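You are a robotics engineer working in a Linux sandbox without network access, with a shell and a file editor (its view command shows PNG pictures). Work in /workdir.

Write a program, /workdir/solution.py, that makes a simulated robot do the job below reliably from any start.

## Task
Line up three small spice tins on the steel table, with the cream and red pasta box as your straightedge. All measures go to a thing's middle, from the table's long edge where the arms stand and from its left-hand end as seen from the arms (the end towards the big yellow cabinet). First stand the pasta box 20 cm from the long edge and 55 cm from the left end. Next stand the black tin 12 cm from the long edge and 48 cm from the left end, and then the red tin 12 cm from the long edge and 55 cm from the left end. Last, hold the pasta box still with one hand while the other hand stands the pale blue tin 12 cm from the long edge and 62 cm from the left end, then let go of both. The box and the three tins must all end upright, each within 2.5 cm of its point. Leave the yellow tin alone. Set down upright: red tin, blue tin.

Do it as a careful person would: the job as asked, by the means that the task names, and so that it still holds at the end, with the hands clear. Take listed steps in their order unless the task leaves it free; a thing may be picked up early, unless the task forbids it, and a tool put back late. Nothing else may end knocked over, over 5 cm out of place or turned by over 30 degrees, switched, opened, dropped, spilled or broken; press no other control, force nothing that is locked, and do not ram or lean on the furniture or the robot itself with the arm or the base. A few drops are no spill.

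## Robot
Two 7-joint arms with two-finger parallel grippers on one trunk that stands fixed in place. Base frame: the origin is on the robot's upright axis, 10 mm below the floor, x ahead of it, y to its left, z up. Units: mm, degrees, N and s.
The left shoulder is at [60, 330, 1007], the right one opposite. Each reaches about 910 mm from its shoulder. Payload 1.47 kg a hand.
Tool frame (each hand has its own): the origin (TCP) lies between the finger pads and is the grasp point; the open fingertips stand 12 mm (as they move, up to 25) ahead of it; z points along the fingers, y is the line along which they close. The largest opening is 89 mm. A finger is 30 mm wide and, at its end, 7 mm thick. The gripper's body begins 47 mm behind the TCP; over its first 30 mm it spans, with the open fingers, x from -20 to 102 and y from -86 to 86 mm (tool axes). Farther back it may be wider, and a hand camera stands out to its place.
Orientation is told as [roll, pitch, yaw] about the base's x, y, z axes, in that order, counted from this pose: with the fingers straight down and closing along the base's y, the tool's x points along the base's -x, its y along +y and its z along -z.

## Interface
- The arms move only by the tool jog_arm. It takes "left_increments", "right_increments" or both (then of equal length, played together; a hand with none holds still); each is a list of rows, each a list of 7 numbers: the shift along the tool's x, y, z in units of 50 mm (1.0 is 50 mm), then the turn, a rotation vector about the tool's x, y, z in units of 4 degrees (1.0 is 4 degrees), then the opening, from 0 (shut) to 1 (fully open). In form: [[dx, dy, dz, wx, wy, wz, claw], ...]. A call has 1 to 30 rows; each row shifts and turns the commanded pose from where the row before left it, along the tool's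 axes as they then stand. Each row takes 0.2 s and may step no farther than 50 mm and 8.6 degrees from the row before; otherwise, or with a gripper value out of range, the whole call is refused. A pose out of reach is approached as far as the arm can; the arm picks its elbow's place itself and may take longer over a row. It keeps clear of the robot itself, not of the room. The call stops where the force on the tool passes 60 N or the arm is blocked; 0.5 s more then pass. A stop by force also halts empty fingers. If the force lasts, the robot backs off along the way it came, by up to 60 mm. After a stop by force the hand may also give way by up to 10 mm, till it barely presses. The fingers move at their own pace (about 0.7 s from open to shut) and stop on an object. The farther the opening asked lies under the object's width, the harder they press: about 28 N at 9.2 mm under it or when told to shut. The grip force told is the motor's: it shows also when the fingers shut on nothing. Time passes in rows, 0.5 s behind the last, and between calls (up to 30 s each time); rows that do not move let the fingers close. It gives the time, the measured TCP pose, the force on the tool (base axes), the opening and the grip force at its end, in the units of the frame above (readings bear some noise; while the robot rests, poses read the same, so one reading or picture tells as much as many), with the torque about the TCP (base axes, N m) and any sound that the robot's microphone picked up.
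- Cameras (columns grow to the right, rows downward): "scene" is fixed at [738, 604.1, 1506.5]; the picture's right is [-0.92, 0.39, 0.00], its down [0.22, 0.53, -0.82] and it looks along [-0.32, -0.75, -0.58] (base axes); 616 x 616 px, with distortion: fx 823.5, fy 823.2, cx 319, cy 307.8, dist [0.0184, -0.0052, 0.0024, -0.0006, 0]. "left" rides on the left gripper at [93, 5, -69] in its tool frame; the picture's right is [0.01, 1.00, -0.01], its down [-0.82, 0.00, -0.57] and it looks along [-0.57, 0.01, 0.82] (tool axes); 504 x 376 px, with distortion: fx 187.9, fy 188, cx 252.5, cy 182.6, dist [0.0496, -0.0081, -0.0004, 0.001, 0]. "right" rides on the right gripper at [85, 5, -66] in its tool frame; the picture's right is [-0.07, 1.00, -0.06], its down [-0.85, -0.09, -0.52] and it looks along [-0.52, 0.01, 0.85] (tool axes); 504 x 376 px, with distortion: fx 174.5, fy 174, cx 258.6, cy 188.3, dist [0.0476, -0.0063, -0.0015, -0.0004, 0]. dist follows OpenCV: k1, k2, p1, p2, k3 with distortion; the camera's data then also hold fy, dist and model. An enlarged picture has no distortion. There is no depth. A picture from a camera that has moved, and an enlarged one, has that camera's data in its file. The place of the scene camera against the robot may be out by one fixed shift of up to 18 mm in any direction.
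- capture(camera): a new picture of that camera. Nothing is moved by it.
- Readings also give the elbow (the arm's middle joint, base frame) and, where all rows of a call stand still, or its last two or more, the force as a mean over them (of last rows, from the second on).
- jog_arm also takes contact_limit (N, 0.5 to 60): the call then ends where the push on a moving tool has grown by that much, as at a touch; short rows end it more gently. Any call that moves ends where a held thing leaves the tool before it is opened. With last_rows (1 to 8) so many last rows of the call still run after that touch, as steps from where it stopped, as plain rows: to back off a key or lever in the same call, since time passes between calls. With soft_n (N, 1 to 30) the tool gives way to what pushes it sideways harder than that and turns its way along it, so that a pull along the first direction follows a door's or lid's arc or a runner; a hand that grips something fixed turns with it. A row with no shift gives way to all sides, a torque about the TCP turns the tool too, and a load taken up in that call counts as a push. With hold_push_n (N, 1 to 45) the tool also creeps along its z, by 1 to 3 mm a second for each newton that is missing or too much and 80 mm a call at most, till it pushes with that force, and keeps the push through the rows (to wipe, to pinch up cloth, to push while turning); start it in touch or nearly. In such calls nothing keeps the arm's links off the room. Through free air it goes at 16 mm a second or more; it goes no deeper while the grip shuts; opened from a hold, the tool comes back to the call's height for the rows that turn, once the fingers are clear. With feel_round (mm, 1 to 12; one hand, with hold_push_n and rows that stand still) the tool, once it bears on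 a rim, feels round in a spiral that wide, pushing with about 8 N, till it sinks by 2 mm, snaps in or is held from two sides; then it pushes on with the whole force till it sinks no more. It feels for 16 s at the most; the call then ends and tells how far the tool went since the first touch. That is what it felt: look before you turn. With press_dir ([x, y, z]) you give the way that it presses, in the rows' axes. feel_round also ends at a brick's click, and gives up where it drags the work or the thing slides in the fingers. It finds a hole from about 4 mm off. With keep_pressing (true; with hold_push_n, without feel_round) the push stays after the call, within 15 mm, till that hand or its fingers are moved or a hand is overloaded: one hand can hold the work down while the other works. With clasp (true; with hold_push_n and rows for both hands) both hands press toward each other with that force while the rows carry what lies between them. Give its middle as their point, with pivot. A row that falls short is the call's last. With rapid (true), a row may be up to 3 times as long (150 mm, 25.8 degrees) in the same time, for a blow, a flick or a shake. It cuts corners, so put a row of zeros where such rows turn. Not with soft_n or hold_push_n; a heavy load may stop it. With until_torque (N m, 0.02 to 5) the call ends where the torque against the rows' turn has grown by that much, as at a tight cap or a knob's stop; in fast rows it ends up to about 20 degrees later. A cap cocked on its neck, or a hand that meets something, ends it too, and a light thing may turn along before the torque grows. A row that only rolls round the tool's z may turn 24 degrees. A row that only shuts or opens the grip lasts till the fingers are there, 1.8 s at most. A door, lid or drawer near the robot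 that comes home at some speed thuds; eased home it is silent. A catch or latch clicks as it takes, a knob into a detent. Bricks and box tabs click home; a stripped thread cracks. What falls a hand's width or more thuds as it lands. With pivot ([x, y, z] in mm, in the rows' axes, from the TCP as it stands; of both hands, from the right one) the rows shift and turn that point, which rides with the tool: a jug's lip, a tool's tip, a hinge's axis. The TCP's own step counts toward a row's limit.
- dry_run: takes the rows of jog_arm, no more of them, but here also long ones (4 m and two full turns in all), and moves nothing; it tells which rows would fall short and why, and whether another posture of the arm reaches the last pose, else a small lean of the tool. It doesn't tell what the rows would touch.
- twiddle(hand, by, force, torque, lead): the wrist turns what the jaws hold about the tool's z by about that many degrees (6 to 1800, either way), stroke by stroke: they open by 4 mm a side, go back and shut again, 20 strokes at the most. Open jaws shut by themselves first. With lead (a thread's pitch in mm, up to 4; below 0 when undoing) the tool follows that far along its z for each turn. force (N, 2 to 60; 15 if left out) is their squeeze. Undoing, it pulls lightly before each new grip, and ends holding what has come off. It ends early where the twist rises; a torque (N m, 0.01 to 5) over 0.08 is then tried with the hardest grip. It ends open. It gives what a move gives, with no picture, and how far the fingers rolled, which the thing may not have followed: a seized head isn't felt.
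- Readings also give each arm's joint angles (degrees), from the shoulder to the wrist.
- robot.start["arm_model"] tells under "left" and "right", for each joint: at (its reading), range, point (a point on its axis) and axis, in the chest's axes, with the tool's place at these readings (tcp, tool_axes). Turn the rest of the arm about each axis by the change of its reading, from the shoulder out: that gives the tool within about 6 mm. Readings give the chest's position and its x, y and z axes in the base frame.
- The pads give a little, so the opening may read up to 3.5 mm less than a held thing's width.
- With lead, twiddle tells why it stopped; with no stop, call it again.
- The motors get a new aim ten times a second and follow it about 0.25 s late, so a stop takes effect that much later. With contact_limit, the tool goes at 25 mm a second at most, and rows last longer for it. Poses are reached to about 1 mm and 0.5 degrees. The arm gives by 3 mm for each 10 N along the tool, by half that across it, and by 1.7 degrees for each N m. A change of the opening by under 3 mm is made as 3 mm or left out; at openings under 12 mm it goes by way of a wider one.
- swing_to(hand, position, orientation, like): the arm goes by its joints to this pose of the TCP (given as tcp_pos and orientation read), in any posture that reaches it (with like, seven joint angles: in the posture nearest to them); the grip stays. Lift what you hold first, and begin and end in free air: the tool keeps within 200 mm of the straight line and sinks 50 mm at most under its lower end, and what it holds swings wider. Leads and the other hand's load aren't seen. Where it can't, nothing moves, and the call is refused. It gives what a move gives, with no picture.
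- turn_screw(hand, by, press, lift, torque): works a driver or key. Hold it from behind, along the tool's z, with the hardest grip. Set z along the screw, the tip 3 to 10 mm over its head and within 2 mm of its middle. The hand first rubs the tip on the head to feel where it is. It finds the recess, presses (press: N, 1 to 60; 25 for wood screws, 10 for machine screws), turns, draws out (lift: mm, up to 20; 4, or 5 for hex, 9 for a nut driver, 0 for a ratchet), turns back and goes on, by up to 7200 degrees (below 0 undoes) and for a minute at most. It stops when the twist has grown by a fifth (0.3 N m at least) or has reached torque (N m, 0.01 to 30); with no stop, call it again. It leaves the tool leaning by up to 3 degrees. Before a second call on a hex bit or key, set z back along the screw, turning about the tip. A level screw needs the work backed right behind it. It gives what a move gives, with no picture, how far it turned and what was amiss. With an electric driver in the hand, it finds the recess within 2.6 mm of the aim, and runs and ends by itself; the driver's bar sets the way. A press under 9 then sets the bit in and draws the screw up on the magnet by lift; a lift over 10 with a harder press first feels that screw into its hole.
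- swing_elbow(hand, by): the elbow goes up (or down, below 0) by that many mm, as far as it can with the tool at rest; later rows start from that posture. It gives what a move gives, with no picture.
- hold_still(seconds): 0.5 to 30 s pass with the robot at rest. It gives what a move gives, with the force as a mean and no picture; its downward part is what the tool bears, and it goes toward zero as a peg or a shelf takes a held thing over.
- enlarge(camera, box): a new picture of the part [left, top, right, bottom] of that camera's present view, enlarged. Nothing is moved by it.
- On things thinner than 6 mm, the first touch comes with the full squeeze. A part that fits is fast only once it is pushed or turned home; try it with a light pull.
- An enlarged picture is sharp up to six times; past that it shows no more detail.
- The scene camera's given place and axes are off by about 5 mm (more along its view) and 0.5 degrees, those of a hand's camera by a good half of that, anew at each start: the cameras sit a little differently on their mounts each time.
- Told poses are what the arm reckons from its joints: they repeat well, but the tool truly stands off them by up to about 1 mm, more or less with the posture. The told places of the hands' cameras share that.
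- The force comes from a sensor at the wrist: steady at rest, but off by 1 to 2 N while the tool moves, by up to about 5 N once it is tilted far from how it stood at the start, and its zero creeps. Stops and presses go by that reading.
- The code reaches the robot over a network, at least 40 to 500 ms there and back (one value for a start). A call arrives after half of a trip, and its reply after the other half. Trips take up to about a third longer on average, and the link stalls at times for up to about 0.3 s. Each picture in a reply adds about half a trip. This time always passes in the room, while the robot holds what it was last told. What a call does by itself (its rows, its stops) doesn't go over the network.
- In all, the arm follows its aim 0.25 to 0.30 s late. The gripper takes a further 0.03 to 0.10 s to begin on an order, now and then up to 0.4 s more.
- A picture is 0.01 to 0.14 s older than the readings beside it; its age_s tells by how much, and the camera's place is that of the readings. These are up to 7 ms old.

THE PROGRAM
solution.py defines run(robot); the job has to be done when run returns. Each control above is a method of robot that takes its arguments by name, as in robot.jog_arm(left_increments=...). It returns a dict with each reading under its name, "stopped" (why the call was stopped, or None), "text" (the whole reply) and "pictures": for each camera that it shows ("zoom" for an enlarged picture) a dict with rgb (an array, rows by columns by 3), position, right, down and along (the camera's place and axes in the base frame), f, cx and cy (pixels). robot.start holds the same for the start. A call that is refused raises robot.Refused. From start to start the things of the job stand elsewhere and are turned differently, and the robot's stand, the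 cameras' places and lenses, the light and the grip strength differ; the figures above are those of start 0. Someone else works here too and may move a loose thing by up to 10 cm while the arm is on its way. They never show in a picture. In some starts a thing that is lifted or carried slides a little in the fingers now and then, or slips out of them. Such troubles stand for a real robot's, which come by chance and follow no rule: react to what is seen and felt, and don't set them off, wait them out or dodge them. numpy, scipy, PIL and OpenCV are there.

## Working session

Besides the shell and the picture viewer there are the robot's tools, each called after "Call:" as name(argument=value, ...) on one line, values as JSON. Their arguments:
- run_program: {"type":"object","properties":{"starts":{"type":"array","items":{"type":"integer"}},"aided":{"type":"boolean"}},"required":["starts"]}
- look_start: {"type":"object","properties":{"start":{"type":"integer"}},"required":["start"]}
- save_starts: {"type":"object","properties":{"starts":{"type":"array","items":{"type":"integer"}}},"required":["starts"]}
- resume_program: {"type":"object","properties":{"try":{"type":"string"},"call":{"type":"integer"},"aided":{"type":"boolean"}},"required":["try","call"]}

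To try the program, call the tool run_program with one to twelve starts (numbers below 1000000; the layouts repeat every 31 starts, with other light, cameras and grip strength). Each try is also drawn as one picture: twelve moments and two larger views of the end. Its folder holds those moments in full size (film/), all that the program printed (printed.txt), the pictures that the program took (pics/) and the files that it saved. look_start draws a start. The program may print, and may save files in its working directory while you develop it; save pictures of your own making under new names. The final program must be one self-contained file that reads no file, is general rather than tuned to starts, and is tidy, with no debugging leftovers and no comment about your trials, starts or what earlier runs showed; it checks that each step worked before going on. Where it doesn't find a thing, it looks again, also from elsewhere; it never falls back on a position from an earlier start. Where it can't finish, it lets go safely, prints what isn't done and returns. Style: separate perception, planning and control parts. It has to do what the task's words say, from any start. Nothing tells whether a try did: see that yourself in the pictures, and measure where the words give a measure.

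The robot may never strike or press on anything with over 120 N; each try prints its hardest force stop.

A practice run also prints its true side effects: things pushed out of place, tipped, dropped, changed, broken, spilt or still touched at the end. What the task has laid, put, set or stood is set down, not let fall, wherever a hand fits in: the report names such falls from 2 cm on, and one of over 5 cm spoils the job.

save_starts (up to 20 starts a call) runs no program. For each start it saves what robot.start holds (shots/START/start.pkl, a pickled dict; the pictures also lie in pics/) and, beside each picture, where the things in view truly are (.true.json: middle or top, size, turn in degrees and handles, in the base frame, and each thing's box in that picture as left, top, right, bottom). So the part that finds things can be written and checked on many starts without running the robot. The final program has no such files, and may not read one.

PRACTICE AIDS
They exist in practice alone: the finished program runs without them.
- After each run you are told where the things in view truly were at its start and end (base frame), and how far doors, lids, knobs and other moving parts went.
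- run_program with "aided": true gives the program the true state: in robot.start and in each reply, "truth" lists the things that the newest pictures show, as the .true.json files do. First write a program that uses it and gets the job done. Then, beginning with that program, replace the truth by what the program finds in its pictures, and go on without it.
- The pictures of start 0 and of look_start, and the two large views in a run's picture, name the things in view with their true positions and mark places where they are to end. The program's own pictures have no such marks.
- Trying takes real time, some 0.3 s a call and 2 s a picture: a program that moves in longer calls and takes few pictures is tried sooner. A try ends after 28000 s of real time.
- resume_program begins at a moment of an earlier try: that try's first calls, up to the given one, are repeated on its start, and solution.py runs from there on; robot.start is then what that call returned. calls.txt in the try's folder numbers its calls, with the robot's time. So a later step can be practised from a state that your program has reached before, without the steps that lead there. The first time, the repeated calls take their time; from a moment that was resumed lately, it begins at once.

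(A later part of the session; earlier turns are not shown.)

```bash
cd /workdir && cat src/40_plan.py
```

```text
# =====================================================================================
# Planning
# =====================================================================================

LEAST_GAP, LEAST_SLACK = 2.5, 2.0
CARRY_HEIGHT, PATH_STEP = 30.0, 10.0
PATH_PER_COST = 300.0  # mm of free way that weigh as much as one unit of a grasp's cost
STOPOVER_COST = 7.0
PAD_MIDDLE = 4.0  # ahead of the TCP


class Space:
    """Distances to all that stands on the table but one thing, and to the other arm."""
    CELL, BORDER, FAR = HEIGHT_CELL, 32, 160.0

    def __init__(self, scene, without, spheres):
        self.table = scene.table
        heights = np.pad(scene.heights, self.BORDER)
        self.first = np.append(self.table.measures(table_grid(self.table, self.CELL)[0, 0]) - self.BORDER * self.CELL, 0)
        levels = np.arange(0, TALLEST + 1.5 * self.FAR, self.CELL)
        solid = levels < heights[..., None]
        self.field = np.minimum(ndimage.distance_transform_edt(~solid, self.CELL) - self.CELL / 2, self.FAR)
        inward, along = self.first[:2, None, None] + np.indices(heights.shape) * self.CELL
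        points = self.table.point(inward, along)[:, :, None] + levels[:, None] * UP
        for thing in scene.things.values():
            if thing.name != without:
                part = self._around(thing.middle, norm(thing.size) / 2)
                self.field[part] = np.minimum(self.field[part], thing.distance(points[part]))
        for sphere in spheres:
            part = self._around(sphere[:3], sphere[3])
            self.field[part] = np.minimum(self.field[part], norm(points[part] - sphere[:3]) - sphere[3] - 15)

    def _cells(self, points):
        places = np.concatenate([self.table.measures(points), points[..., 2:] - self.table.top], axis=-1)
        return (places - self.first) / self.CELL

    def _around(self, point, radius):
        half = (radius + self.FAR) / self.CELL
        return tuple(slice(max(int(cell - half), 0), max(int(cell + half) + 1, 0)) for cell in self._cells(point))

    def gap(self, spheres):
        """The least gap between each set of spheres and the obstacles."""
        cells = np.moveaxis(self._cells(spheres[..., :3]), -1, 0)
        return (ndimage.map_coordinates(self.field, cells, order=1, cval=self.FAR) - spheres[..., 3]).min(axis=-1)


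@dataclass
class Grasp:
    """A hand's pose round a thing, the pose clear above it, and the opening between the two."""
    pose: np.ndarray
    above: np.ndarray
    opening: float
    cost: float


@dataclass
class Transfer:
    """How one hand takes a thing, moves it along a path and stands it down."""
    hand: str
    pick: Grasp
    path: np.ndarray
    place: Grasp
    goal: Thing
    cost: float
    landings: np.ndarray = None  # where along the path it can be set down early; None if it is never lifted
    hold: Grasp = None  # how the other hand holds the box meanwhile, if it does


def fill(thing):
    """Spheres that fill a thing, from its foot and in its own axes."""
    radius = thing.size[1] / 2
    reach = thing.size / 2 - radius + (0 if thing.round else 6)
    lengthwise = np.linspace(-reach[0], reach[0], 1 if thing.round else 4)
    upward = np.linspace(radius - 10, thing.size[2] - radius + 10, 3 if thing.round else 6)
    return np.array([[x, 0, z, radius + 2] for x in lengthwise for z in upward])


def righting_sense(lean):
    """Which way a hand with this lean has room to swing by a right angle: 1 lifts the end of a tin that is ahead."""
    return 1 if lean < 30 else -1


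def righted(grip):
    """A grip on a lying tin once the hand has stood it up."""
    lean, offset, height, cost = grip
    sense = righting_sense(lean)
    return np.array([lean + 90 * sense, sense * (height - TIN_DIAMETER / 2), TIN_HEIGHT / 2 - sense * offset, cost])


def grips(thing, firm=False):
    """Ways to hold a thing: rows of [lean, the pads' offset from its middle towards the hand, their height, cost].

    A firm grip on the box is deep and near enough to its middle for it neither to swing nor to slide out.
    """
    length, _, height = thing.size
    if thing.round:
        return np.array([[lean, 0, part * height, abs(lean - 20) / 40 + 15 * (part - 0.53)]
                         for lean, part in product(range(-25, 66, 6), (0.53, 0.6))])
    if thing.lying:
        return np.array([[lean, -7 * righting_sense(lean), 0.64 * height, abs(lean - 20) / 40] for lean in range(-25, 86, 6)])
    rows = []
    for lean, offset, depth in product((-15, *range(0, 85, 6), 88), (0, 12, *(length / 2 - np.arange(22, 43, 5))),
                                       (22, 30, 38, 48, 60)):
        sine, cosine = abs(np.sin(np.radians(lean))), np.cos(np.radians(lean))
        towards_palm = min((length / 2 - offset) * sine + depth * cosine, (depth + 15 * sine) / cosine)
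        if towards_palm < 46 and (not firm or (depth >= 30 and offset < 42)):
            rows.append([lean, offset, height - depth, (offset / 22) ** 2 + (max(42 - depth, 0) / 12) ** 2 + abs(lean) / 120])
    return np.array(rows)


def load_spheres(thing, grip, turn=0):
    """The spheres of a held thing in the tool frame, with the thing turned against the hand's heading."""
    lean, offset, height, _ = grip
    spheres = fill(thing)
    spheres[:, :3] = (spheres[:, :3] + [offset, 0, -height]) @ tool_axes(np.array([0, 0, 0, -turn, lean])) + [0, 0, PAD_MIDDLE]
    return spheres


def shifted(pose, shift):
    return pose + np.concatenate([shift, np.zeros(np.shape(shift)[:-1] + (2,))], axis=-1)


def travel(knots):
    """The length of each leg of a path, with turns counted by how far they swing the hand."""
    return norm(np.diff(knots, axis=-2) * [1, 1, 1, 2.5, 2.5])


def resampled(knots, parts):
    """The poses at these parts (0 to 1) of a path's length."""
    marks = np.append(0, np.cumsum(travel(knots) + 1e-6))
    return np.stack([np.interp(parts * marks[-1], marks, values) for values in np.transpose(knots)], axis=-1)


class Planner:
    """Grasps and paths of one hand in a space."""

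    def __init__(self, hand, camera, space):
        self.hand, self.camera, self.space = hand, camera, space

    def rate(self, poses, opening, load=None):
        """For each pose its margin (below 0 it is ruled out) and a cost for coming close to anything."""
        arm, slack = arm_posture(self.hand, poses)
        spheres = riding(poses, hand_spheres(opening, self.camera))
        lowest = np.minimum(*[(part[..., 2] - part[..., 3]).min(axis=-1) for part in (spheres, arm)])
        gap, arm_gap = np.minimum(self.space.gap(spheres), 6 * (lowest - self.space.table.top - 4)), self.space.gap(arm)
        if load is not None:
            carried = riding(poses, load)
            inside_edges = self.space.table.measures(carried[..., :3]).min(axis=(-1, -2))
            gap = np.minimum.reduce([gap, self.space.gap(carried), inside_edges - 20])
        # The arm picks its elbow's place itself, so it is given a wider berth than the hand.
        cost = sum(weight * np.exp(-np.maximum(room, -5) / scale)
                   for weight, room, scale in ((12, gap, 7), (14, arm_gap, 22), (6, slack, 10)))
        return np.minimum(np.minimum(gap, arm_gap) - LEAST_GAP, slack - LEAST_SLACK), cost

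    def grasps(self, thing, grip, opening, skews=(0,), lift=CARRY_HEIGHT):
        """The grasps of a thing with this grip: the best one from each side."""
        lean, offset, height, _ = grip
        sides = np.arange(0, 360, 7.5) if thing.round else thing.heading + np.array([0, 180])
        side, skew, slant = (values.ravel() for values in np.meshgrid(sides, skews, (0, np.sin(np.radians(lean)))))
        pads = thing.foot - offset * level(side) + height * UP
        poses = np.column_stack([pads, unwound(self.hand, pads, side + skew), np.full(len(side), lean)])
        poses = shifted(poses, -PAD_MIDDLE * tool_axes(poses)[..., 2])
        way_out = (min(thing.size[2] - height, 45) + 42) * (UP - slant[:, None] * level(side))
        way = shifted(poses[:, None], np.linspace(0, 1, 6)[:, None] * way_out[:, None])
        margin, cost = self.rate(way, opening)
        fingers = riding(way, hand_spheres(opening + 3, self.camera))
        own_gap = (thing.distance(fingers[..., :3]) - fingers[..., 3]).min(axis=(1, 2))
        margin = np.minimum.reduce([margin.min(axis=1), own_gap - 4, self.rate(shifted(poses, lift * UP), thing.size[1])[0]])
        cost = cost.max(axis=1) + np.abs(skew) / 10 + 0.3 * np.abs(slant) + np.abs(poses[:, 3]) / 400
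        cost += 0 if thing.round else 8 * np.exp(-np.abs(own_gap) / 4)
        best = {side[k] // 30: k for k in np.argsort(-cost) if margin[k] > 0}
        return [Grasp(way[k, 0], way[k, -1], opening, cost[k]) for k in best.values()]

    def path(self, start, end, opening, load=None, may_rise=True):
        """Knots of a clear path (or None) and its cost. An empty hand keeps high; a load stays upright and low.

        Random detours are rated, and the best ones are varied further in ever smaller steps.
        """
        random = np.random.default_rng(0)
        straight = np.linspace(start, end, 6)
        if load is not None:
            straight[1:, 4] = end[4]
        inner = np.array([0, 1, 1, 1, 1, 0])[:, None]
        freedom = [1, 1, 0.6 * may_rise, 0.25, 0.15 * (load is None)]
        ends = min(self.rate(np.array([start, end]), opening, load)[0].min(), 0)

        def costs(paths):
            legs = travel(paths)
            poses = np.array([resampled(knots, np.linspace(0, 1, 40)[1:-1]) for knots in paths])
            margin, cost = self.rate(poses, opening, load)
            if load is None:
                cost += np.interp(poses[..., 2] - self.space.table.top, (220, TALLEST), (1.2, 0))
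            else:
                cost += np.interp(poses[..., 2] - min(start[2], end[2]), (0, 8, 25, 300), (0, 0.6, 6, 24))
            return legs.sum(axis=1) * (1 + cost.mean(axis=1)) + 300 * np.maximum(ends - margin, 0).sum(axis=1)

        best = np.array([straight + inner * [0, 0, rise * may_rise, 0, 0] for rise in (0, 40, 80, 150, 220, 290)])
        for spread in (130, 100, 70, 50, 35, 25, 15, 10):
            noise = random.normal(size=(260, 6, 5)) * 0.6 + random.normal(size=(260, 1, 5)) * 0.8
            noise *= spread * inner * freedom * random.uniform(0.3, 1, (260, 1, 1))
            paths = np.concatenate([best, best[random.integers(len(best), size=260)] + noise])
            paths[..., 2] = np.maximum(paths[..., 2], min(start[2], end[2]))
            best = paths[np.argsort(costs(paths))[:8]]
        for knots in best:
            if self.rate(resampled(knots, np.linspace(0, 1, 200)), opening, load)[0].min() > ends - 0.5:
                return knots, costs(knots[None])[0] / PATH_PER_COST
        return None, np.inf


def apart(pose, other):
    return travel(np.array([pose, other]))[0]


def grasp_pairs(planners, thing, goal, firm=True):
    """Grasps at the thing's place and at its goal that share a hand and a grip, each with its cost."""
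    width, righting = thing.size[1], thing.lying and not goal.lying
    skews = (-20, -10, 0, 10, 20) if thing.lying else (0,)
    for planner, grip in product(planners, grips(thing, firm)):
        last_grip = righted(grip) if righting else grip
        places = planner.grasps(goal, last_grip, MAX_OPENING if thing.name == "box" else width + 8)
        for narrowed, opening in enumerate((MAX_OPENING, width + 20, width + 12) if places else ()):
            for pick, place in product(planner.grasps(thing, grip, opening, skews), places):
                if not righting or righting_sense(grip[0]) * dot(level(pick.pose[3]), thing.axes[0]) > 0:
                    turn = abs(pick.pose[3] - place.pose[3]) / 80
                    yield grip[3] + pick.cost + place.cost + turn + narrowed ** 2, planner, last_grip, pick, place


def at_least(pair):
    """What a transfer with this pair of grasps costs if the straight path is free."""
    cost, _, _, pick, place = pair
    return cost + apart(pick.pose, place.pose) / PATH_PER_COST


def plan_carry(pair, goal):
    """The transfer between a pair of grasps, or None."""
    cost, planner, grip, pick, place = pair
    load, lift = load_spheres(goal, grip), CARRY_HEIGHT * UP
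    start, end = shifted(pick.pose, lift), shifted(place.pose, lift)
    path, path_cost = min((planner.path(start, end, goal.size[1], load, may_rise) for may_rise in (False, True)),
                          key=lambda found: found[1])
    if path is None:
        return None
    path = resampled(path, np.linspace(0, 1, int(travel(path).sum() / PATH_STEP) + 2))
    drops = path[:, 2] - place.pose[2]
    free_below = planner.rate(shifted(path, -drops[:, None] * UP), place.opening, load)[0] > 0
    landings = free_below & (drops < TIN_HEIGHT) & (np.abs(path[:, 4] - place.pose[4]) < 1)
    NOTES[path.tobytes()] = (np.round([cost, pick.cost, place.cost, path_cost], 1), "offset", round(grip[1]), "depth", round(goal.size[2] - grip[2]))  # DBG
    return Transfer(planner.hand, pick, path, place, goal, cost + path_cost, landings)


def plan_transfers(planners, thing, goal, firm=True, tries=16):
    """Ways to move a thing to a goal, the best first.

    Paths are sought for the most promising pairs of grasps, passing over ones much like an earlier pair;
    a transfer is handed out once no later pair can clearly beat it.
    """
    tried, found = [], []
    for pair in sorted(grasp_pairs(planners, thing, goal, firm), key=at_least):
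        _, planner, _, pick, place = pair
        if any(planner is other and apart(pick.pose, a.pose) + apart(place.pose, b.pose) < 25 + 10 * len(tried)
               for _, other, _, a, b in tried):
            continue
        while found and found[0].cost < at_least(pair) + 1:
            yield found.pop(0)
        tried.append(pair)
        found = sorted(filter(None, found + [plan_carry(pair, goal)]), key=lambda transfer: transfer.cost)
        if len(tried) == tries:
            break
    yield from found


def free_places(scene, thing):
    """Places in front of the arms where a thing can rest with room round it."""
    space = Space(scene, thing.name, [])
    turns = (0,) if thing.round else (0, 60, 120, 180) if thing.lying else (-30, 0, 30)
    for inward, along, turn in product((140, 200) if thing.lying else (80, 140, 200, 260), range(150, 900, 70), turns):
        place = replace(thing, foot=scene.table.point(inward, along), heading=scene.table.heading + 90 + turn)
        spheres = fill(place)
        spheres[:, :3] = place.foot + spheres[:, :3] @ place.axes
        if space.gap(spheres[None])[0] > 25:
            yield place


def plan_stopovers(planners, scene, thing, goal):
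    """Transfers to a place from which the thing can be taken afresh; their cost includes the way on from there."""
    def least_cost(start, end):
        return min(map(at_least, grasp_pairs(planners, start, end)), default=np.inf)

    def handiest(like):
        places = [place for place in free_places(scene, like) if not (place.near(thing, 60, 20) or place.near(goal, 80, 20))]
        places.sort(key=lambda place: norm(place.foot - thing.foot) + norm(place.foot - goal.foot) + norm(place.foot[:2]))
        return places[:8 if like.round else 24]

    rated = [(least_cost(thing, place), least_cost(place, goal), place)
             for place in handiest(thing) + (handiest(thing.upright) if thing.lying else [])]
    transfers = []
    for first, onward, place in sorted(rated, key=lambda entry: entry[0] + entry[1])[:3]:
        for transfer in islice(plan_transfers(planners, thing, place, tries=4), int(first + onward < np.inf)):
            transfers.append(replace(transfer, cost=transfer.cost + STOPOVER_COST + onward))
    return sorted(transfers, key=lambda transfer: transfer.cost)


def turned(pose, centre, angle):
    """The pose swung round an upright axis."""
    position = centre + Rotation.from_euler("z", angle, degrees=True).apply(pose[:3] - centre)
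    return np.array([*position, pose[3] + angle, pose[4]])


def carried_to(plan, at):
    """The thing as it would stand under this point of a transfer's path."""
    pose, end = plan.path[at], plan.place.pose
    foot = turned(np.append(plan.goal.foot, [0, 0]), end[:3], pose[3] - end[3])[:3] + (pose - end)[:3] * [1, 1, 0]
    return replace(plan.goal, foot=foot, heading=plan.goal.heading + pose[3] - end[3])


def plan_turns(planners, box, goal):
    """Ways to turn a far box on the spot so that a firm grip reaches it, the best first.

    For this the fingers may meet it askew, which reaches farther than a grip that could lift it.
    """
    picks = [(planner, grip, pick) for planner in planners for grip in grips(box)
             for pick in planner.grasps(box, grip, MAX_OPENING, skews=np.arange(-30, 31, 3), lift=0)]
    turns = []
    for angle in (-48, -36, -24, -12, 12, 24, 36, 48):
        after = replace(box, heading=box.heading + angle)
        facing = min(abs(wrap(after.heading - bearing(box.foot - shoulder), 180)) for shoulder in SHOULDER.values())
        onward = min((grip[3] + pick.cost for planner, grip in product(planners, grips(box, firm=True))
                      for pick in planner.grasps(after, grip, MAX_OPENING)), default=30 + facing / 3)
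        onward = min(onward + 10, min(map(at_least, grasp_pairs(planners, after, goal)), default=np.inf))
        for planner, grip, pick in picks:
            # The box may stay askew or turn in line with the fingers: there has to be room for both.
            load = np.vstack([load_spheres(box, grip, turn) for turn in (wrap(box.heading - pick.pose[3], 180), 0)])
            path = np.array([turned(pick.pose, box.foot, part) for part in np.linspace(0, angle, 8)])
            place = replace(pick, pose=path[-1], above=turned(pick.above, box.foot, angle))
            margin, cost = planner.rate(np.vstack([path[1:], place.above]), MAX_OPENING, load)
            if margin.min() > 0:
                total = pick.cost + cost.max() + grip[2] / 20 + abs(angle) / 15 + onward
                turns.append(Transfer(planner.hand, pick, path, place, after, total))
                NOTES[path.tobytes()] = ("TURN", angle, "skew", round(wrap(pick.pose[3] - box.heading, 180)), np.round([pick.cost, cost.max(), onward], 1), "offset", round(grip[1]), "depth", round(box.size[2] - grip[2]))  # DBG
    return sorted(turns, key=lambda turn: turn.cost)[:60:6]


def plan_holds(planner, box):
    """Grasps in which a hand can hold the box where it stands, the best first."""
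    holds = []
    for grip in grips(box):
        for grasp in planner.grasps(box, grip, MAX_OPENING, lift=0):
            nearer = norm(box.foot - SHOULDER[planner.hand]) - norm(grasp.pose[:3] - SHOULDER[planner.hand])
            holds.append((grasp.cost + 0.2 * grip[3] - nearer / 15 + abs(grip[0] - 50) / 30, grasp))
    return [grasp for _, grasp in sorted(holds, key=lambda hold: hold[0])]


def goal_choices(scene, name):
    """A thing's goal, then places a little off it in case the fingers have no room there."""
    goal = scene.goal(name)
    return [goal] + [replace(goal, foot=goal.foot + 8 * level(scene.table.heading + way)) for way in (225, 135, 0)]


def spare_places(scene, thing, blocked):
    """A few places for a thing that are well away from the blocked thing and from the goals, the nearest first."""
    keep_off = np.array([blocked.foot] + [scene.table.point(*goal) for goal in GOALS.values()])
    places = [place for place in free_places(scene, thing) if norm(place.foot - keep_off).min() > 140]
    return sorted(places, key=lambda place: norm(place.foot - thing.foot))[:3]
```

```bash
cd /workdir && cat src/50_control.py src/60_task.py
```

```text
# =====================================================================================
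# Control
# =====================================================================================

FAST, NEAR, CARRYING, FEELING = (40, 7), (8, 2), (5, 3), (1.5, 1)  # mm and degrees per row
MOST_ROWS = 30
TOUCH = "the hand touched something"
EASY_POSTURE = [-35, -30, 0, 90, 20, 85, -30]


class Arms:
    """The two arms: readings, checked moves and pictures."""

    def __init__(self, robot):
        self.robot, self.state = robot, robot.start
        self.asked_opening = {hand: MAX_OPENING for hand in HANDS}
        self.camera = {hand: (robot.start["pictures"][hand]["position"] - self.position(hand)) @ self.axes(hand)
                       for hand in HANDS}

    def position(self, hand):
        return np.array(self.state[hand + "_tcp_pos"], float)

    def axes(self, hand):
        return Rotation.from_euler("xyz", self.state[hand + "_orientation"], degrees=True).as_matrix() @ FINGERS_DOWN

    def pose(self, hand):
        position, (x, y, z) = self.position(hand), self.axes(hand).T
        return np.array([*position, unwound(hand, position, bearing(y) + 90), np.degrees(np.arctan2(x[2], -z[2]))])

    def opening(self, hand):
        return self.state[hand + "_width"]

    def force(self, hand):
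        """The force on the tool along its heading, across it and up."""
        heading = self.pose(hand)[3]
        return np.array([level(heading), level(heading + 90), UP]) @ self.state[hand + "_contact_force"]

    def spheres(self, hand, pose=None):
        pose = self.pose(hand) if pose is None else pose
        return np.vstack([riding(pose, hand_spheres(self.opening(hand), self.camera[hand])), arm_posture(hand, pose)[0]])

    def view(self, hand, picture=None):
        picture = picture or self._call("capture", camera=hand)["pictures"][hand]
        DBG(hand, picture, self.state)
        return View(hand, picture, np.vstack([self.spheres(one) for one in HANDS]))

    def _call(self, control, **arguments):
        try:
            return getattr(self.robot, control)(**arguments)
        except self.robot.Refused as refusal:
            print("DBG refused", control, refusal)
            raise Trouble(f"{control} was refused: {refusal}") from refusal

    def _rows(self, hand, poses):
        position, axes, rows = self.position(hand), self.axes(hand), []
        for pose in poses:
            turn = Rotation.from_matrix(axes.T @ tool_axes(pose)).as_rotvec(degrees=True)
            rows.append([*((pose[:3] - position) @ axes / 50), *(turn / 4), self.asked_opening[hand] / MAX_OPENING])
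            position, axes = pose[:3], tool_axes(pose)
        return {hand + "_increments": np.array(rows).tolist()}

    def reaches(self, hand, knots):
        """Whether the robot itself finds this path in reach."""
        knots = np.vstack([self.pose(hand), knots])
        marks = np.cumsum(travel(knots)) / travel(knots).sum()
        parts = np.sort(np.append(marks, np.linspace(0, 1, MOST_ROWS + 2 - len(marks))[1:-1]))
        text = self._call("dry_run", **self._rows(hand, resampled(knots, parts)))["text"]
        if "fall short" in text: print("DBG dry", text[:400].replace("\n", " "), [int(np.searchsorted(parts, m)) + 1 for m in marks])
        return "fall short" not in text

    def move(self, paths, pace, contact=None):
        """Move each hand through its knots, all in time with each other.

        Returns None at the end of the way, TOUCH where the contact limit was met, or else why it stopped.
        """
        timed = {}
        for hand, knots in paths.items():
            knots = np.vstack([self.pose(hand), knots])
            legs = np.diff(knots, axis=0)
            rows = np.maximum(norm(legs[:, :3]) / pace[0], norm(legs[:, 3:]) / pace[1])
            timed[hand] = knots, np.append(0, np.cumsum(rows + 1e-6))
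        count = int(np.ceil(max(marks[-1] for _, marks in timed.values())))
        # The last row stands still, so that the arm has settled when it is read.
        for parts in np.array_split(np.append(np.arange(1, count + 1) / count, 1), count // MOST_ROWS + 1):
            order, aims = {} if contact is None else {"contact_limit": float(contact)}, {}
            for hand, (knots, marks) in timed.items():
                poses = np.column_stack([np.interp(parts * marks[-1], marks, values) for values in knots.T])
                order.update(self._rows(hand, poses))
                aims[hand] = poses[-1]
            self.state = self._call("jog_arm", **order)
            for hand, aim in aims.items(): print("DBG move" + "2" * (len(aims) > 1), self.state["t"], hand, np.round(aim), np.round(self.pose(hand) - aim, 1), self.state[hand + "_contact_force"], self.opening(hand), self.state[hand + "_grasp_force"], np.round(self.state[hand + "_joint angles"]).astype(int), self.state["stopped"] or ""); DBG(hand, None, self.state)
            if self.state["stopped"]:
                return TOUCH if "force on the tool changed" in self.state["stopped"] else self.state["stopped"]
            for hand, aim in aims.items():
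                if apart(aim, self.pose(hand)) > 10:
                    return f"the {hand} hand fell short"
        return None

    def go(self, paths, pace):
        """A move that has to run to its end."""
        stopped = self.move(paths, pace)
        if stopped:
            raise Trouble(stopped)

    def unwind(self, hand):
        """With the hand in free air: bring the arm back to the posture in the middle of its joints' ranges."""
        joints = self.state[hand + "_joint angles"]
        if max(abs(joints[2]), abs(joints[4]) - 45) > 30:
            with suppress(Trouble):
                self.state = self._call("swing_to", hand=hand, like=EASY_POSTURE, position=self.position(hand).tolist(),
                                        orientation=list(self.state[hand + "_orientation"]))
            print("DBG elbow unwind", self.state["t"], hand, np.round(joints), np.round(self.state[hand + "_joint angles"]), self.state["stopped"] or "")

    def keep_elbow_up(self, hand):
        """Bring a drifting elbow back to the top, where the plans expect it."""
        drift = arm_posture(hand, self.pose(hand))[0][-1, :3] - self.state[hand + "_elbow"]
        if norm(drift) > 55 and drift[2] > 5:
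            with suppress(Trouble):
                self.state = self._call("swing_elbow", hand=hand, by=float(drift[2] + 20))
            print("DBG elbow", self.state["t"], hand, np.round(drift), np.round(arm_posture(hand, self.pose(hand))[0][-1, :3] - self.state[hand + "_elbow"]), np.round(self.state[hand + "_joint angles"]), self.state["stopped"] or "")

    def set_fingers(self, hand, opening):
        self.asked_opening[hand] = float(np.clip(opening, 0, MAX_OPENING))
        row = [0.0] * 6 + [self.asked_opening[hand] / MAX_OPENING]
        self.state = self._call("jog_arm", **{hand + "_increments": [row, row]})
        print("DBG fingers", self.state["t"], hand, round(opening, 1), self.opening(hand), self.state[hand + "_grasp_force"], self.state[hand + "_contact_force"], self.state[hand + "_wrist_torque"], self.state["stopped"] or "")

    def holds(self, hand):
        """Whether the fingers have stopped on something short of the opening asked."""
        return self.opening(hand) > self.asked_opening[hand] + 4 and self.state[hand + "_grasp_force"] > 5


# =====================================================================================
# The task
# =====================================================================================

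# Poses above everything on the table from which the hand cameras look it over.
STATIONS = {
    "left": np.array([[360, 150, 1400, 10, 42], [560, 70, 1330, -15, 35], [720, 280, 1290, -10, 40],
                      [540, 530, 1315, -35, 35], [360, 490, 1400, -20, 42]], float),
    "right": np.array([[340, -660, 1370, 10, 42], [520, -620, 1295, 15, 35], [720, -300, 1290, 10, 40],
                       [580, -80, 1330, 20, 35], [360, -150, 1400, -10, 42]], float),
}
# Shifts of all stations, for looking again from elsewhere.
OTHER_SIGHTS = np.array([[0, 0, 0, 0, 0], [-50, 45, -10, -8, -4], [-50, -45, -10, 8, -4], [-20, 0, -15, 0, -10]], float)
REST = {"left": np.array([400, 470, 1340, 0, 35.0]), "right": np.array([400, -470, 1340, 0, 35.0])}
LABELS = {"box": "pasta box", "black": "black tin", "red": "red tin", "blue": "pale blue tin"}
WELL_PLACED, STILL_PLACED = (14, 7), (18, 25)  # mm and degrees off the goal
SQUEEZE = 12.0  # how far under a thing's width the fingers are told to shut
AWKWARD = 20.0  # the cost of a transfer from which a stopover is weighed against it
MOST_ROUNDS = 24


class Job:
    """Looks the table over, does the first step that is not done, and looks again."""

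    def __init__(self, robot):
        self.arms = Arms(robot)
        self.first_views = [self.arms.view(hand, robot.start["pictures"][hand]) for hand in HANDS]
        self.mounts = self.table = self.scene = None
        self.stood, self.done = set(), set()  # set down at the goal; seen to stand there
        self.blocked_grasps, self.missed = [], []

    def work(self):
        self.raise_hands()
        sight = 0
        for _ in range(MOST_ROUNDS):
            if sight == len(OTHER_SIGHTS):
                break
            try:
                self.rest()
                sight += 1
                self.survey(OTHER_SIGHTS[sight - 1])
                if not self.left_to_do():
                    return
                plan = self.plan(self.left_to_do()[0])
                sight = 0
                self.carry_out(plan)
            except Trouble as trouble:
                print("Looking again:", trouble)
        self.rest()

    def left_to_do(self):
        return [name for name in GOALS if name not in self.done]

    # Looking

    def look(self, hand):
        return self.corrected(self.arms.view(hand))

    def corrected(self, view):
        view.origin, view.axes = remounted(view, self.mounts[view.hand])
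        return view

    def survey(self, shift):
        views = []
        for stations in zip(*(STATIONS[hand] + shift for hand in HANDS)):
            self.arms.move(dict(zip(HANDS, stations)), FAST)
            views += [self.arms.view(hand) for hand in HANDS]
        self.arms.go(REST, FAST)
        for hand in HANDS:
            self.arms.unwind(hand)
        self.mounts = self.mounts or mount_errors(self.first_views + views)
        views = [self.corrected(view) for view in views]
        self.table = self.table or find_table(views)
        if self.table is None:
            raise Trouble("the table's edges were not found")
        self.scene = understand(views, self.table)
        self.done = {name for name in self.stood
                     if self.scene.in_place(name, *(STILL_PLACED if name in self.done else WELL_PLACED))}
        print("DBG scene", np.round(self.table.corner, 1), round(self.table.heading, 2), *[f"{n} {np.round(t.foot[:2])}" + ("" if t.round else f" {np.round(t.size)} {t.heading:.0f}") for n, t in self.scene.things.items()], "done", self.done)
        DBG("scene", None, dict(table=vars(self.table), things={n: vars(t) for n, t in self.scene.things.items()}, heights=self.scene.heights, mounts=self.mounts, cams=self.arms.camera))

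    def newly_missed(self, thing):
        """Note that a thing was missed at its place. False if a survey has already overruled that once."""
        new = not any(thing.near(earlier, 6, 4) for earlier in self.missed)
        self.missed.append(thing)
        return new

    def others_moved(self, hand, name):
        """Whether anything but the thing that this hand is about has left its place. A held box blinds a camera."""
        views = [self.look(one) for one in HANDS if not self.arms.holds(one) or (one == hand and name != "box")]
        return any(is_gone(views, thing) and self.newly_missed(thing)
                   for thing in self.scene.things.values() if thing.name != name)

    def look_closely(self, hand, thing):
        """How far a thing stands off its known place, as long as that is little and nothing else has moved."""
        seen = confirm(self.look(hand), thing)
        found = seen is not None and seen.near(thing, 12, 7)
        if not found and self.newly_missed(thing):
            raise Trouble(f"the {LABELS[thing.name]} is not where it was")
        if self.others_moved(hand, thing.name):
            raise Trouble("something has been moved")
        return seen.foot - thing.foot if found and not seen.near(thing, 6, 7) else np.zeros(3)

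    # Choosing

    def planner(self, hand, without=None, other_pose=None):
        other_arm = self.arms.spheres(OTHER[hand], other_pose)
        return Planner(hand, self.arms.camera[hand], Space(self.scene, without, other_arm))

    def planners(self, without):
        return [self.planner(hand, without) for hand in HANDS]

    def with_box_held(self, goal):
        thing = self.scene.things[goal.name]
        for hand in sorted(HANDS, key=lambda hand: norm(thing.foot + goal.foot - 2 * SHOULDER[hand])):
            for hold in plan_holds(self.planner(OTHER[hand], "box"), self.scene.things["box"])[:40:10]:
                if self.in_reach(OTHER[hand], hold):
                    for plan in plan_transfers([self.planner(hand, goal.name, hold.pose)], thing, goal):
                        yield replace(plan, hold=hold)

    def to_goal(self, goal, firm):
        if goal.name == "blue":
            return self.with_box_held(goal)
        return plan_transfers(self.planners(goal.name), self.scene.things[goal.name], goal, firm)

    def choices(self, name):
        """Transfers to the goal; failing good ones, those that bring the thing to a better place."""
        thing, goal = self.scene.things[name], self.scene.goal(name)
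        plans = self.to_goal(goal, firm=True)
        for plan in plans:
            if plan.cost > AWKWARD:
                plans = chain([plan], plans)
                break
            yield plan
        planners = self.planners(name)
        yield from merge(plans, plan_stopovers(planners, self.scene, thing, goal), key=lambda plan: plan.cost)
        if name == "box":
            yield from plan_turns(planners, thing, goal)

    def last_resorts(self, name):
        """Transfers with a lesser grip or to just beside the goal, then those that move a later tin out of the way."""
        thing, goals = self.scene.things[name], goal_choices(self.scene, name)
        for goal in goals if name == "box" else goals[1:]:
            yield from self.to_goal(goal, firm=False)
        later = [self.scene.things[other] for other in self.left_to_do()[1:] if other in self.scene.things]
        for crowded, other in product((thing, goals[0]), later):
            if crowded.distance(other.middle) < 90:
                for place in spare_places(self.scene, other, thing):
                    yield from plan_transfers(self.planners(other.name), other, place)

    def in_reach(self, hand, grasp, *further):
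        way, _ = self.planner(hand).path(self.arms.pose(hand), grasp.above, grasp.opening)
        return way is not None and self.arms.reaches(hand, np.vstack([way[1:], grasp.pose, *further]))

    def workable(self, plan):
        print("DBG plan", plan.goal.name, plan.hand, round(plan.cost, 1), *NOTES[plan.path.tobytes()], np.round(plan.pick.pose), round(plan.pick.opening), np.round(plan.place.pose), "rise", round(plan.path[:, 2].max() - plan.pick.pose[2]), *(["hold", np.round(plan.hold.pose)] if plan.hold else []))
        if any(apart(pose, plan.pick.pose) < 20 for pose in self.blocked_grasps):
            return False
        outline = resampled(plan.path, np.linspace(0, 1, 8))
        return self.in_reach(plan.hand, plan.pick, outline, plan.place.pose, plan.place.above)

    def plan(self, name):
        if name not in self.scene.things:
            raise Trouble(f"the {LABELS[name]} was not found")
        roomier = self.scene.with_room_round(name)
        for scene, plans in ((self.scene, self.choices), (roomier, self.choices), (roomier, self.last_resorts)):
            self.scene = scene
            for plan in filter(self.workable, plans(name)):
                return plan
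        raise Trouble(f"no way was found to move the {LABELS[name]}")

    # Moving

    def raise_hands(self):
        """From the start pose: up first, then round to face the table."""
        paths = {}
        for hand in HANDS:
            pose = self.arms.pose(hand)
            outward = (pose[:3] - SHOULDER[hand]) * [1, 1, 0]
            pose[:3] = SHOULDER[hand] + unit(outward) * min(norm(outward), 400) + 280 * UP
            paths[hand] = [pose, [*pose[:3], 0, 35]]
        self.arms.move(paths, FAST)

    def travel_to(self, hand, pose, opening):
        path, _ = self.planner(hand).path(self.arms.pose(hand), pose, opening)
        if path is None:
            raise Trouble(f"no clear way for the {hand} hand")
        self.arms.asked_opening[hand] = opening
        legs = int(travel(path).sum() / 170) + 1
        for parts in np.linspace(0, 1, 8 * legs + 1)[1:].reshape(legs, 8):
            self.arms.go({hand: resampled(path, parts)}, FAST)
            self.arms.keep_elbow_up(hand)

    def rest(self):
        """Take the hands that are down among the things up to their rest, the higher one first."""
        for hand in sorted(HANDS, key=lambda hand: -self.arms.position(hand)[2]):
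            if self.scene and self.arms.position(hand)[2] < self.table.top + TALLEST + 30:
                self.travel_to(hand, REST[hand], self.arms.asked_opening[hand])
            self.arms.asked_opening[hand] = MAX_OPENING

    def take(self, hand, name, grasp):
        """Shut the hand on a thing. Returns the grasp as it was made and the force on the empty hand."""
        arms, thing = self.arms, self.scene.things[name]
        self.travel_to(hand, grasp.above, grasp.opening)
        shift = self.look_closely(hand, thing)
        grasp = replace(grasp, pose=shifted(grasp.pose, shift), above=shifted(grasp.above, shift))
        if arms.move({hand: [grasp.above, grasp.pose]}, NEAR, contact=7):
            self.blocked_grasps.append(grasp.pose)
            arms.go({hand: grasp.above}, NEAR)
            raise Trouble(f"the hand did not get round the {LABELS[name]}")
        empty = arms.force(hand)
        arms.set_fingers(hand, thing.size[1] - SQUEEZE)
        if not arms.holds(hand):
            self.let_go(hand, grasp)
            raise Trouble(f"the fingers missed the {LABELS[name]}")
        return grasp, empty

    def let_go(self, hand, grasp):
        self.arms.set_fingers(hand, grasp.opening)
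        way_out = grasp.above[:3] - grasp.pose[:3]
        way_out[2] = max(grasp.above[2] - self.arms.position(hand)[2], 20)
        self.arms.go({hand: shifted(self.arms.pose(hand), way_out)}, NEAR)

    def lower(self, hand, grasp, weight):
        """Lower what the hand holds till the table takes it. Returns whether it got there."""
        return self.arms.move({hand: shifted(grasp.pose, -8 * UP)}, FEELING, contact=4 + weight) in (TOUCH, None)

    def carry(self, plan):
        """Carry in short legs till anything is touched or seen to have moved. Returns how far along the path it got."""
        arms, hand, path, at = self.arms, plan.hand, plan.path, 0
        hanging = arms.force(hand)
        for _ in range(len(path) // 8 + 5):
            leg = path[at:at + 9]
            if len(leg) == 1 or not arms.holds(hand) or self.others_moved(hand, plan.goal.name):
                break
            stopped = arms.move({hand: leg[1:]}, CARRYING, contact=3.5)
            at += np.argmin([apart(pose, arms.pose(hand)) for pose in leg]) if stopped else len(leg) - 1
            print("DBG strain", at, len(path) - 1, np.round(arms.force(hand) - hanging, 1))
            arms.keep_elbow_up(hand)
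            sensor_drift = abs(path[at, 4] - path[0, 4]) / 25
            if stopped not in (TOUCH, None) or norm(arms.force(hand) - hanging) > 2.3 + sensor_drift:
                break
        return at

    def land_early(self, plan, pick, at, weight):
        """Set the load down at the last free spot on its way, or else where it was taken."""
        back = max(np.flatnonzero(plan.landings[:at]), default=0)
        self.arms.move({plan.hand: plan.path[back:at + 1][::-1]}, CARRYING, contact=8 + weight)
        pose = plan.path[back] * [1, 1, 0, 1, 1] + plan.place.pose * [0, 0, 1, 0, 0]
        spot = replace(plan.place, pose=pose, above=shifted(pose, 85 * UP)) if back else pick
        self.lower(plan.hand, spot, weight)
        self.let_go(plan.hand, spot)
        return back

    def turn(self, plan):
        pick, _ = self.take(plan.hand, "box", plan.pick)
        self.arms.move({plan.hand: shifted(plan.path, (pick.pose - plan.pick.pose)[:3])}, NEAR, contact=15)
        self.scene.things["box"] = plan.goal
        self.let_go(plan.hand, plan.place)

    def transfer(self, plan):
        arms, hand, name = self.arms, plan.hand, plan.goal.name
        pick, empty = self.take(hand, name, plan.pick)
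        arms.move({hand: plan.path[0]}, CARRYING)
        weight = np.clip(empty[2] - arms.force(hand)[2], 0, 15)
        at = self.carry(plan)
        arms.view(hand)  # DBG
        self.scene.things[name] = carried_to(plan, at)
        if at == len(plan.path) - 1 and arms.holds(hand) and self.lower(hand, plan.place, weight):
            self.stood.add(name)
            return self.let_go(hand, plan.place)
        if arms.holds(hand):
            self.scene.things[name] = carried_to(plan, self.land_early(plan, pick, at, weight))
            raise Trouble(f"the {LABELS[name]} was held up on its way and set down")
        self.let_go(hand, replace(plan.place, above=shifted(plan.place.pose, 85 * UP)))
        raise Trouble(f"the {LABELS[name]} slipped out of the fingers")

    def carry_out(self, plan):
        self.stood.discard(plan.goal.name)
        if plan.landings is None:
            return self.turn(plan)
        if plan.hold is None:
            return self.transfer(plan)
        hold, _ = self.take(OTHER[plan.hand], "box", plan.hold)
        try:
            self.transfer(plan)
        finally:
            self.let_go(OTHER[plan.hand], hold)


def run(robot):
    job = Job(robot)
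    try:
        job.work()
    except Trouble as trouble:
        print("Stopped:", trouble)
    for name in job.left_to_do():
        print(f"Not done: the {LABELS[name]} was not seen standing at its place.")
```

```bash
cd /workdir && cat dev/dbg_tail.py dev/exp_lay.py dev/load.py dev/ed.py dev/d.sh dev/chk.py
```

```text
import builtins as _b, pickle as _pk
np.set_printoptions(suppress=True, linewidth=250, legacy="1.25")
_LOG, _TXT = [], []
def DBG(hand, picture, state):
    _LOG.append((hand, picture, {k: v for k, v in state.items() if k not in ("pictures",)}))
    _TXT.append(f"   [log {len(_LOG)-1}: picture {hand}]") if picture is not None else None
    if "sound" in state.get("text", "") or "heard" in state.get("text", ""): _TXT.append("SOUND " + str([l for l in state["text"].split("\n") if "sound" in l or "heard" in l]))
def print(*a):
    s = " ".join(str(x) for x in a); _TXT.append(s)
    if not s.startswith("DBG"): _b.print(s[:200])
_run = run
def run(robot):
    try: _run(robot)
    finally:
        open("dbg.txt", "w").write("\n".join(_TXT) + "\n"); _pk.dump(_LOG, open("dbg.pkl", "wb"))

def _lay(robot):
    """practice only: lay the tins on their sides and survey"""
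    job = Job(robot); job.raise_hands(); job.survey(OTHER_SIGHTS[0]); rnd = np.random.default_rng(int(job.table.corner[0]*100))
    for name in ("blue", "red", "black"):
        sc = job.scene; t = sc.things[name]; pl = job.planners(name); space = Space(sc, name, [])
        for _ in range(200):
            lie = Thing(name, sc.table.point(rnd.uniform(70, 260), sc.table.measures(t.foot)[1] + rnd.uniform(-130, 130)), TIN_SIZE[::-1], rnd.uniform(0, 360), True)
            if space.gap(np.array([[[*lie.middle, 40]]]))[0] < 8: continue
            p = next(plan_transfers(pl, lie, t, tries=3), None)
            if p is None or abs(wrap(p.pick.pose[3] - lie.heading, 180)) > 1: continue
            p = Transfer(p.hand, replace(p.place, opening=66), p.path[::-1].copy(), replace(p.pick, opening=56), lie, 0, p.landings & False)
            if job.in_reach(p.hand, p.pick, resampled(p.path, np.linspace(0, 1, 8)), p.place.pose, p.place.above): break
        else: continue
        print("DBG LAY", name, *np.round(lie.foot[:2]), round(lie.heading), np.round(p.pick.pose), np.round(p.place.pose))
        try: job.transfer(p)
        except Trouble as e: print(e)
        job.rest()
        if name != "red": job.survey(OTHER_SIGHTS[0])
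    job.survey(OTHER_SIGHTS[1])
_run = _lay
import glob,json,pickle,sys,os,time
import numpy as np
from PIL import Image
sys.path.insert(0,'/workdir/dev')
from mont import mont
src=''.join(open(f).read() for f in sorted(glob.glob('/workdir/src/*.py')))
open('/workdir/dev/sol.py','w').write(src)
from sol import *
import sol
np.set_printoptions(precision=1,suppress=True,linewidth=200)
SURVEYS={int(d.split('start')[1]):d for d in glob.glob('/workdir/runs/00[45]_start*')}
def pic(f):
    p=json.load(open(f[:-4]+'.json')); p['rgb']=np.array(Image.open(f).convert('RGB')); return p
def truth(s):
    th={}
    for f in glob.glob(f'/workdir/shots/{s}/pics/*.true.json'):
        for t in json.load(open(f))['things']: th[t['name']]=t
    return th
def old_views(s):
    d=SURVEYS[s]; log=pickle.load(open(d+'/log.pkl','rb'))[2:]
    fs=[f for f in sorted(glob.glob(d+'/pics/*.png')) if '000_' not in f and 'zoom' not in f]
    out=[]
    for f,(h,t,st) in zip(fs,log):
        p=pic(f); pose=np.array(t,float); pose[:3]=st[h+'_tcp_pos']
        cam=(p['position']-pose[:3])@tool_axes(pose)
        v=View(h,p,np.vstack([riding(pose,hand_spheres(89,cam)),arm_posture(h,pose)[0]])); v.rgb=p['rgb']; v.cam=cam; out.append(v)
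    return out
def show_masks(vs):
    ims=[]
    for v in vs:
        im=v.rgb.copy(); im[v.bare]=im[v.bare]*[.6,1,.5]; im[~v.open]=im[~v.open]*[.5,.5,.5]+[0,0,110]; ims.append(im)
    return ims
NAMES={'pasta box':'box','pepper tin':'black','chilli powder tin':'red','aniseed tin':'blue'}
def draw_map(tb,things,H,label=''):
    im=cv2.applyColorMap((H/330*255).astype('u1'),cv2.COLORMAP_TURBO)[...,::-1].copy(); im[H==0]=235
    k=2.2; im=cv2.resize(im,None,fx=k,fy=k,interpolation=0)
    for t in things:
        m=(tb.measures(t.corners())+22.5)/5*k
        cv2.fillConvexPoly(im,cv2.convexHull(m[:,::-1].astype('i4')),dict(box=(200,170,120),red=(200,0,0),black=(0,0,0),blue=(120,170,220),yellow=(220,190,0)).get(t.name,(255,0,255)))
    for g in GOALS.values(): cv2.drawMarker(im,(int((g[1]+22.5)/5*k),int((g[0]+22.5)/5*k)),(0,140,0),0,8)
    im=im[::-1].copy(); cv2.putText(im,str(label),(3,im.shape[0]-4),0,.5,(0,0,0),2); im[0]=0; im[:,0]=0; return im

def start_views(s):
    d=pickle.load(open(f'/workdir/shots/{s}/start.pkl','rb')); out=[]
    for h in HANDS:
        p=d['pictures'][h]; pose=np.array([*d[h+'_tcp_pos'],180,0.]); cam=(p['position']-pose[:3])@tool_axes(pose)
        out.append(View(h,p,riding(pose,hand_spheres(89,cam))))
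    return out
def report(s,tb,T):
    th=truth(s); e=th['sorting table edge']; b=T['box']; tr=th['pasta box']
    print(s,tb.measures(np.array(e['top']))-[130,700],round(tb.top-e['top'][2],1),len(T),*[T[v].foot[:2]-th[k]['centre'][:2] for k,v in NAMES.items()],'size',b.size[:2]-tr['size'][:2],round(b.size[2]+tb.top-tr['foot_top_z'][1],1),round(wrap(b.heading-tr['yaw'],180),1))

def runlog(d):
    return pickle.load(open(f'/workdir/runs/{d}/dbg.pkl','rb'))
sol.DBG=lambda *a: None
class FakeArms(Arms):
    def __init__(self,cams): self.camera=cams; self.asked_opening={h:89 for h in HANDS}
def run_scenes(L):
    out=[]
    for h,p,st in L:
        if h=='scene': out.append((Scene(Table(**st['table']),{n:Thing(**t) for n,t in st['things'].items()},st['heights']),st))
    return out
def run_view(L,i,correct=True):
    st=run_scenes(L)[0][1]; a=FakeArms(st['cams']); h,p,a.state=L[i]; v=a.view(h,p); v.pose=a.pose(h); v.state=a.state
    if correct: v.origin,v.axes=remounted(v,st['mounts'][h])
    return v
def survey_views(L,k):
    idx=[i for i,e in enumerate(L) if e[0]=='scene']
    return [run_view(L,i) for i in [i for i in range(idx[k]) if L[i][1] is not None][-10:]]
def crops(vs,p,n=64,k=2):
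    return [cv2.resize(cv2.getRectSubPix(v.rgb,(n,n),tuple(map(float,np.clip(v.project(np.array(p,float)),0,[503,375])))),None,fx=k,fy=k,interpolation=cv2.INTER_CUBIC) for v in vs]
def fk_points(model,q,chest):
    R=np.eye(3); t=np.zeros(3); pts=[]
    for p,a,q0,qi in zip(np.array(model['point']),np.array(model['axis']),model['at'],q):
        pts.append(R@p+t); r=Rotation.from_rotvec(a*(qi-q0),degrees=True).as_matrix(); t=t+R@(p-r@p); R=R@r
    return np.array(pts+[R@model['tcp']+t])+chest
def sub(f,a,b):
    f='/workdir/src/'+f; s=open(f).read(); assert s.count(a)==1,(f,a,s.count(a)); open(f,'w').write(s.replace(a,b))
def between(f,a,z,b):
    """replace from marker a up to (not including) marker z (None: end of file)"""
    f='/workdir/src/'+f; s=open(f).read(); assert s.count(a)==1,(f,a,s.count(a)); i=s.index(a); j=len(s) if z is None else s.index(z,i+1); open(f,'w').write(s[:i]+b+s[j:])
M,V,F,P,C,T='10_model.py','20_view.py','30_find.py','40_plan.py','50_control.py','60_task.py'
#!/bin/bash
# d.sh run [pattern-to-drop]: short debug log
grep -v "move2\|\[log\|elbow${2:+\|$2}" /workdir/runs/$1/dbg.txt | sed 's/^DBG //; s/  */ /g; s/\[ /[/g; s/\.\([] ]\)/\1/g; s/stopped in row \([0-9]*\) ([a-z ]*): the force on the tool changed.*/TOUCH row \1/; s/; the commanded.*//' | cut -c1-${W:-200}
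"""stdin rows: start edge_x edge_y yaw box(x y) black(x y) red(x y) blue(x y)"""
import sys,numpy as np
for l in sys.stdin:
    if not l.strip(): continue
    s,ex,ey,yaw,*p=map(float,l.split()); h=np.radians(yaw-90); i=np.array([np.cos(h),np.sin(h)]); a=np.array([i[1],-i[0]])
    P=np.reshape(p,(4,2))-[ex,ey]; M=np.column_stack([P@i+130,P@a+700])
    print(int(s),np.round(np.linalg.norm(M-[(200,550),(120,480),(120,550),(120,620)],axis=1),1))
```

```bash
cd /workdir && tail -5 solution.py && python3 -m py_compile solution.py && echo ok
```

```text
        except Trouble as e: print(e)
        job.rest()
        if name != "red": job.survey(OTHER_SIGHTS[0])
    job.survey(OTHER_SIGHTS[1])
_run = _lay
ok
```

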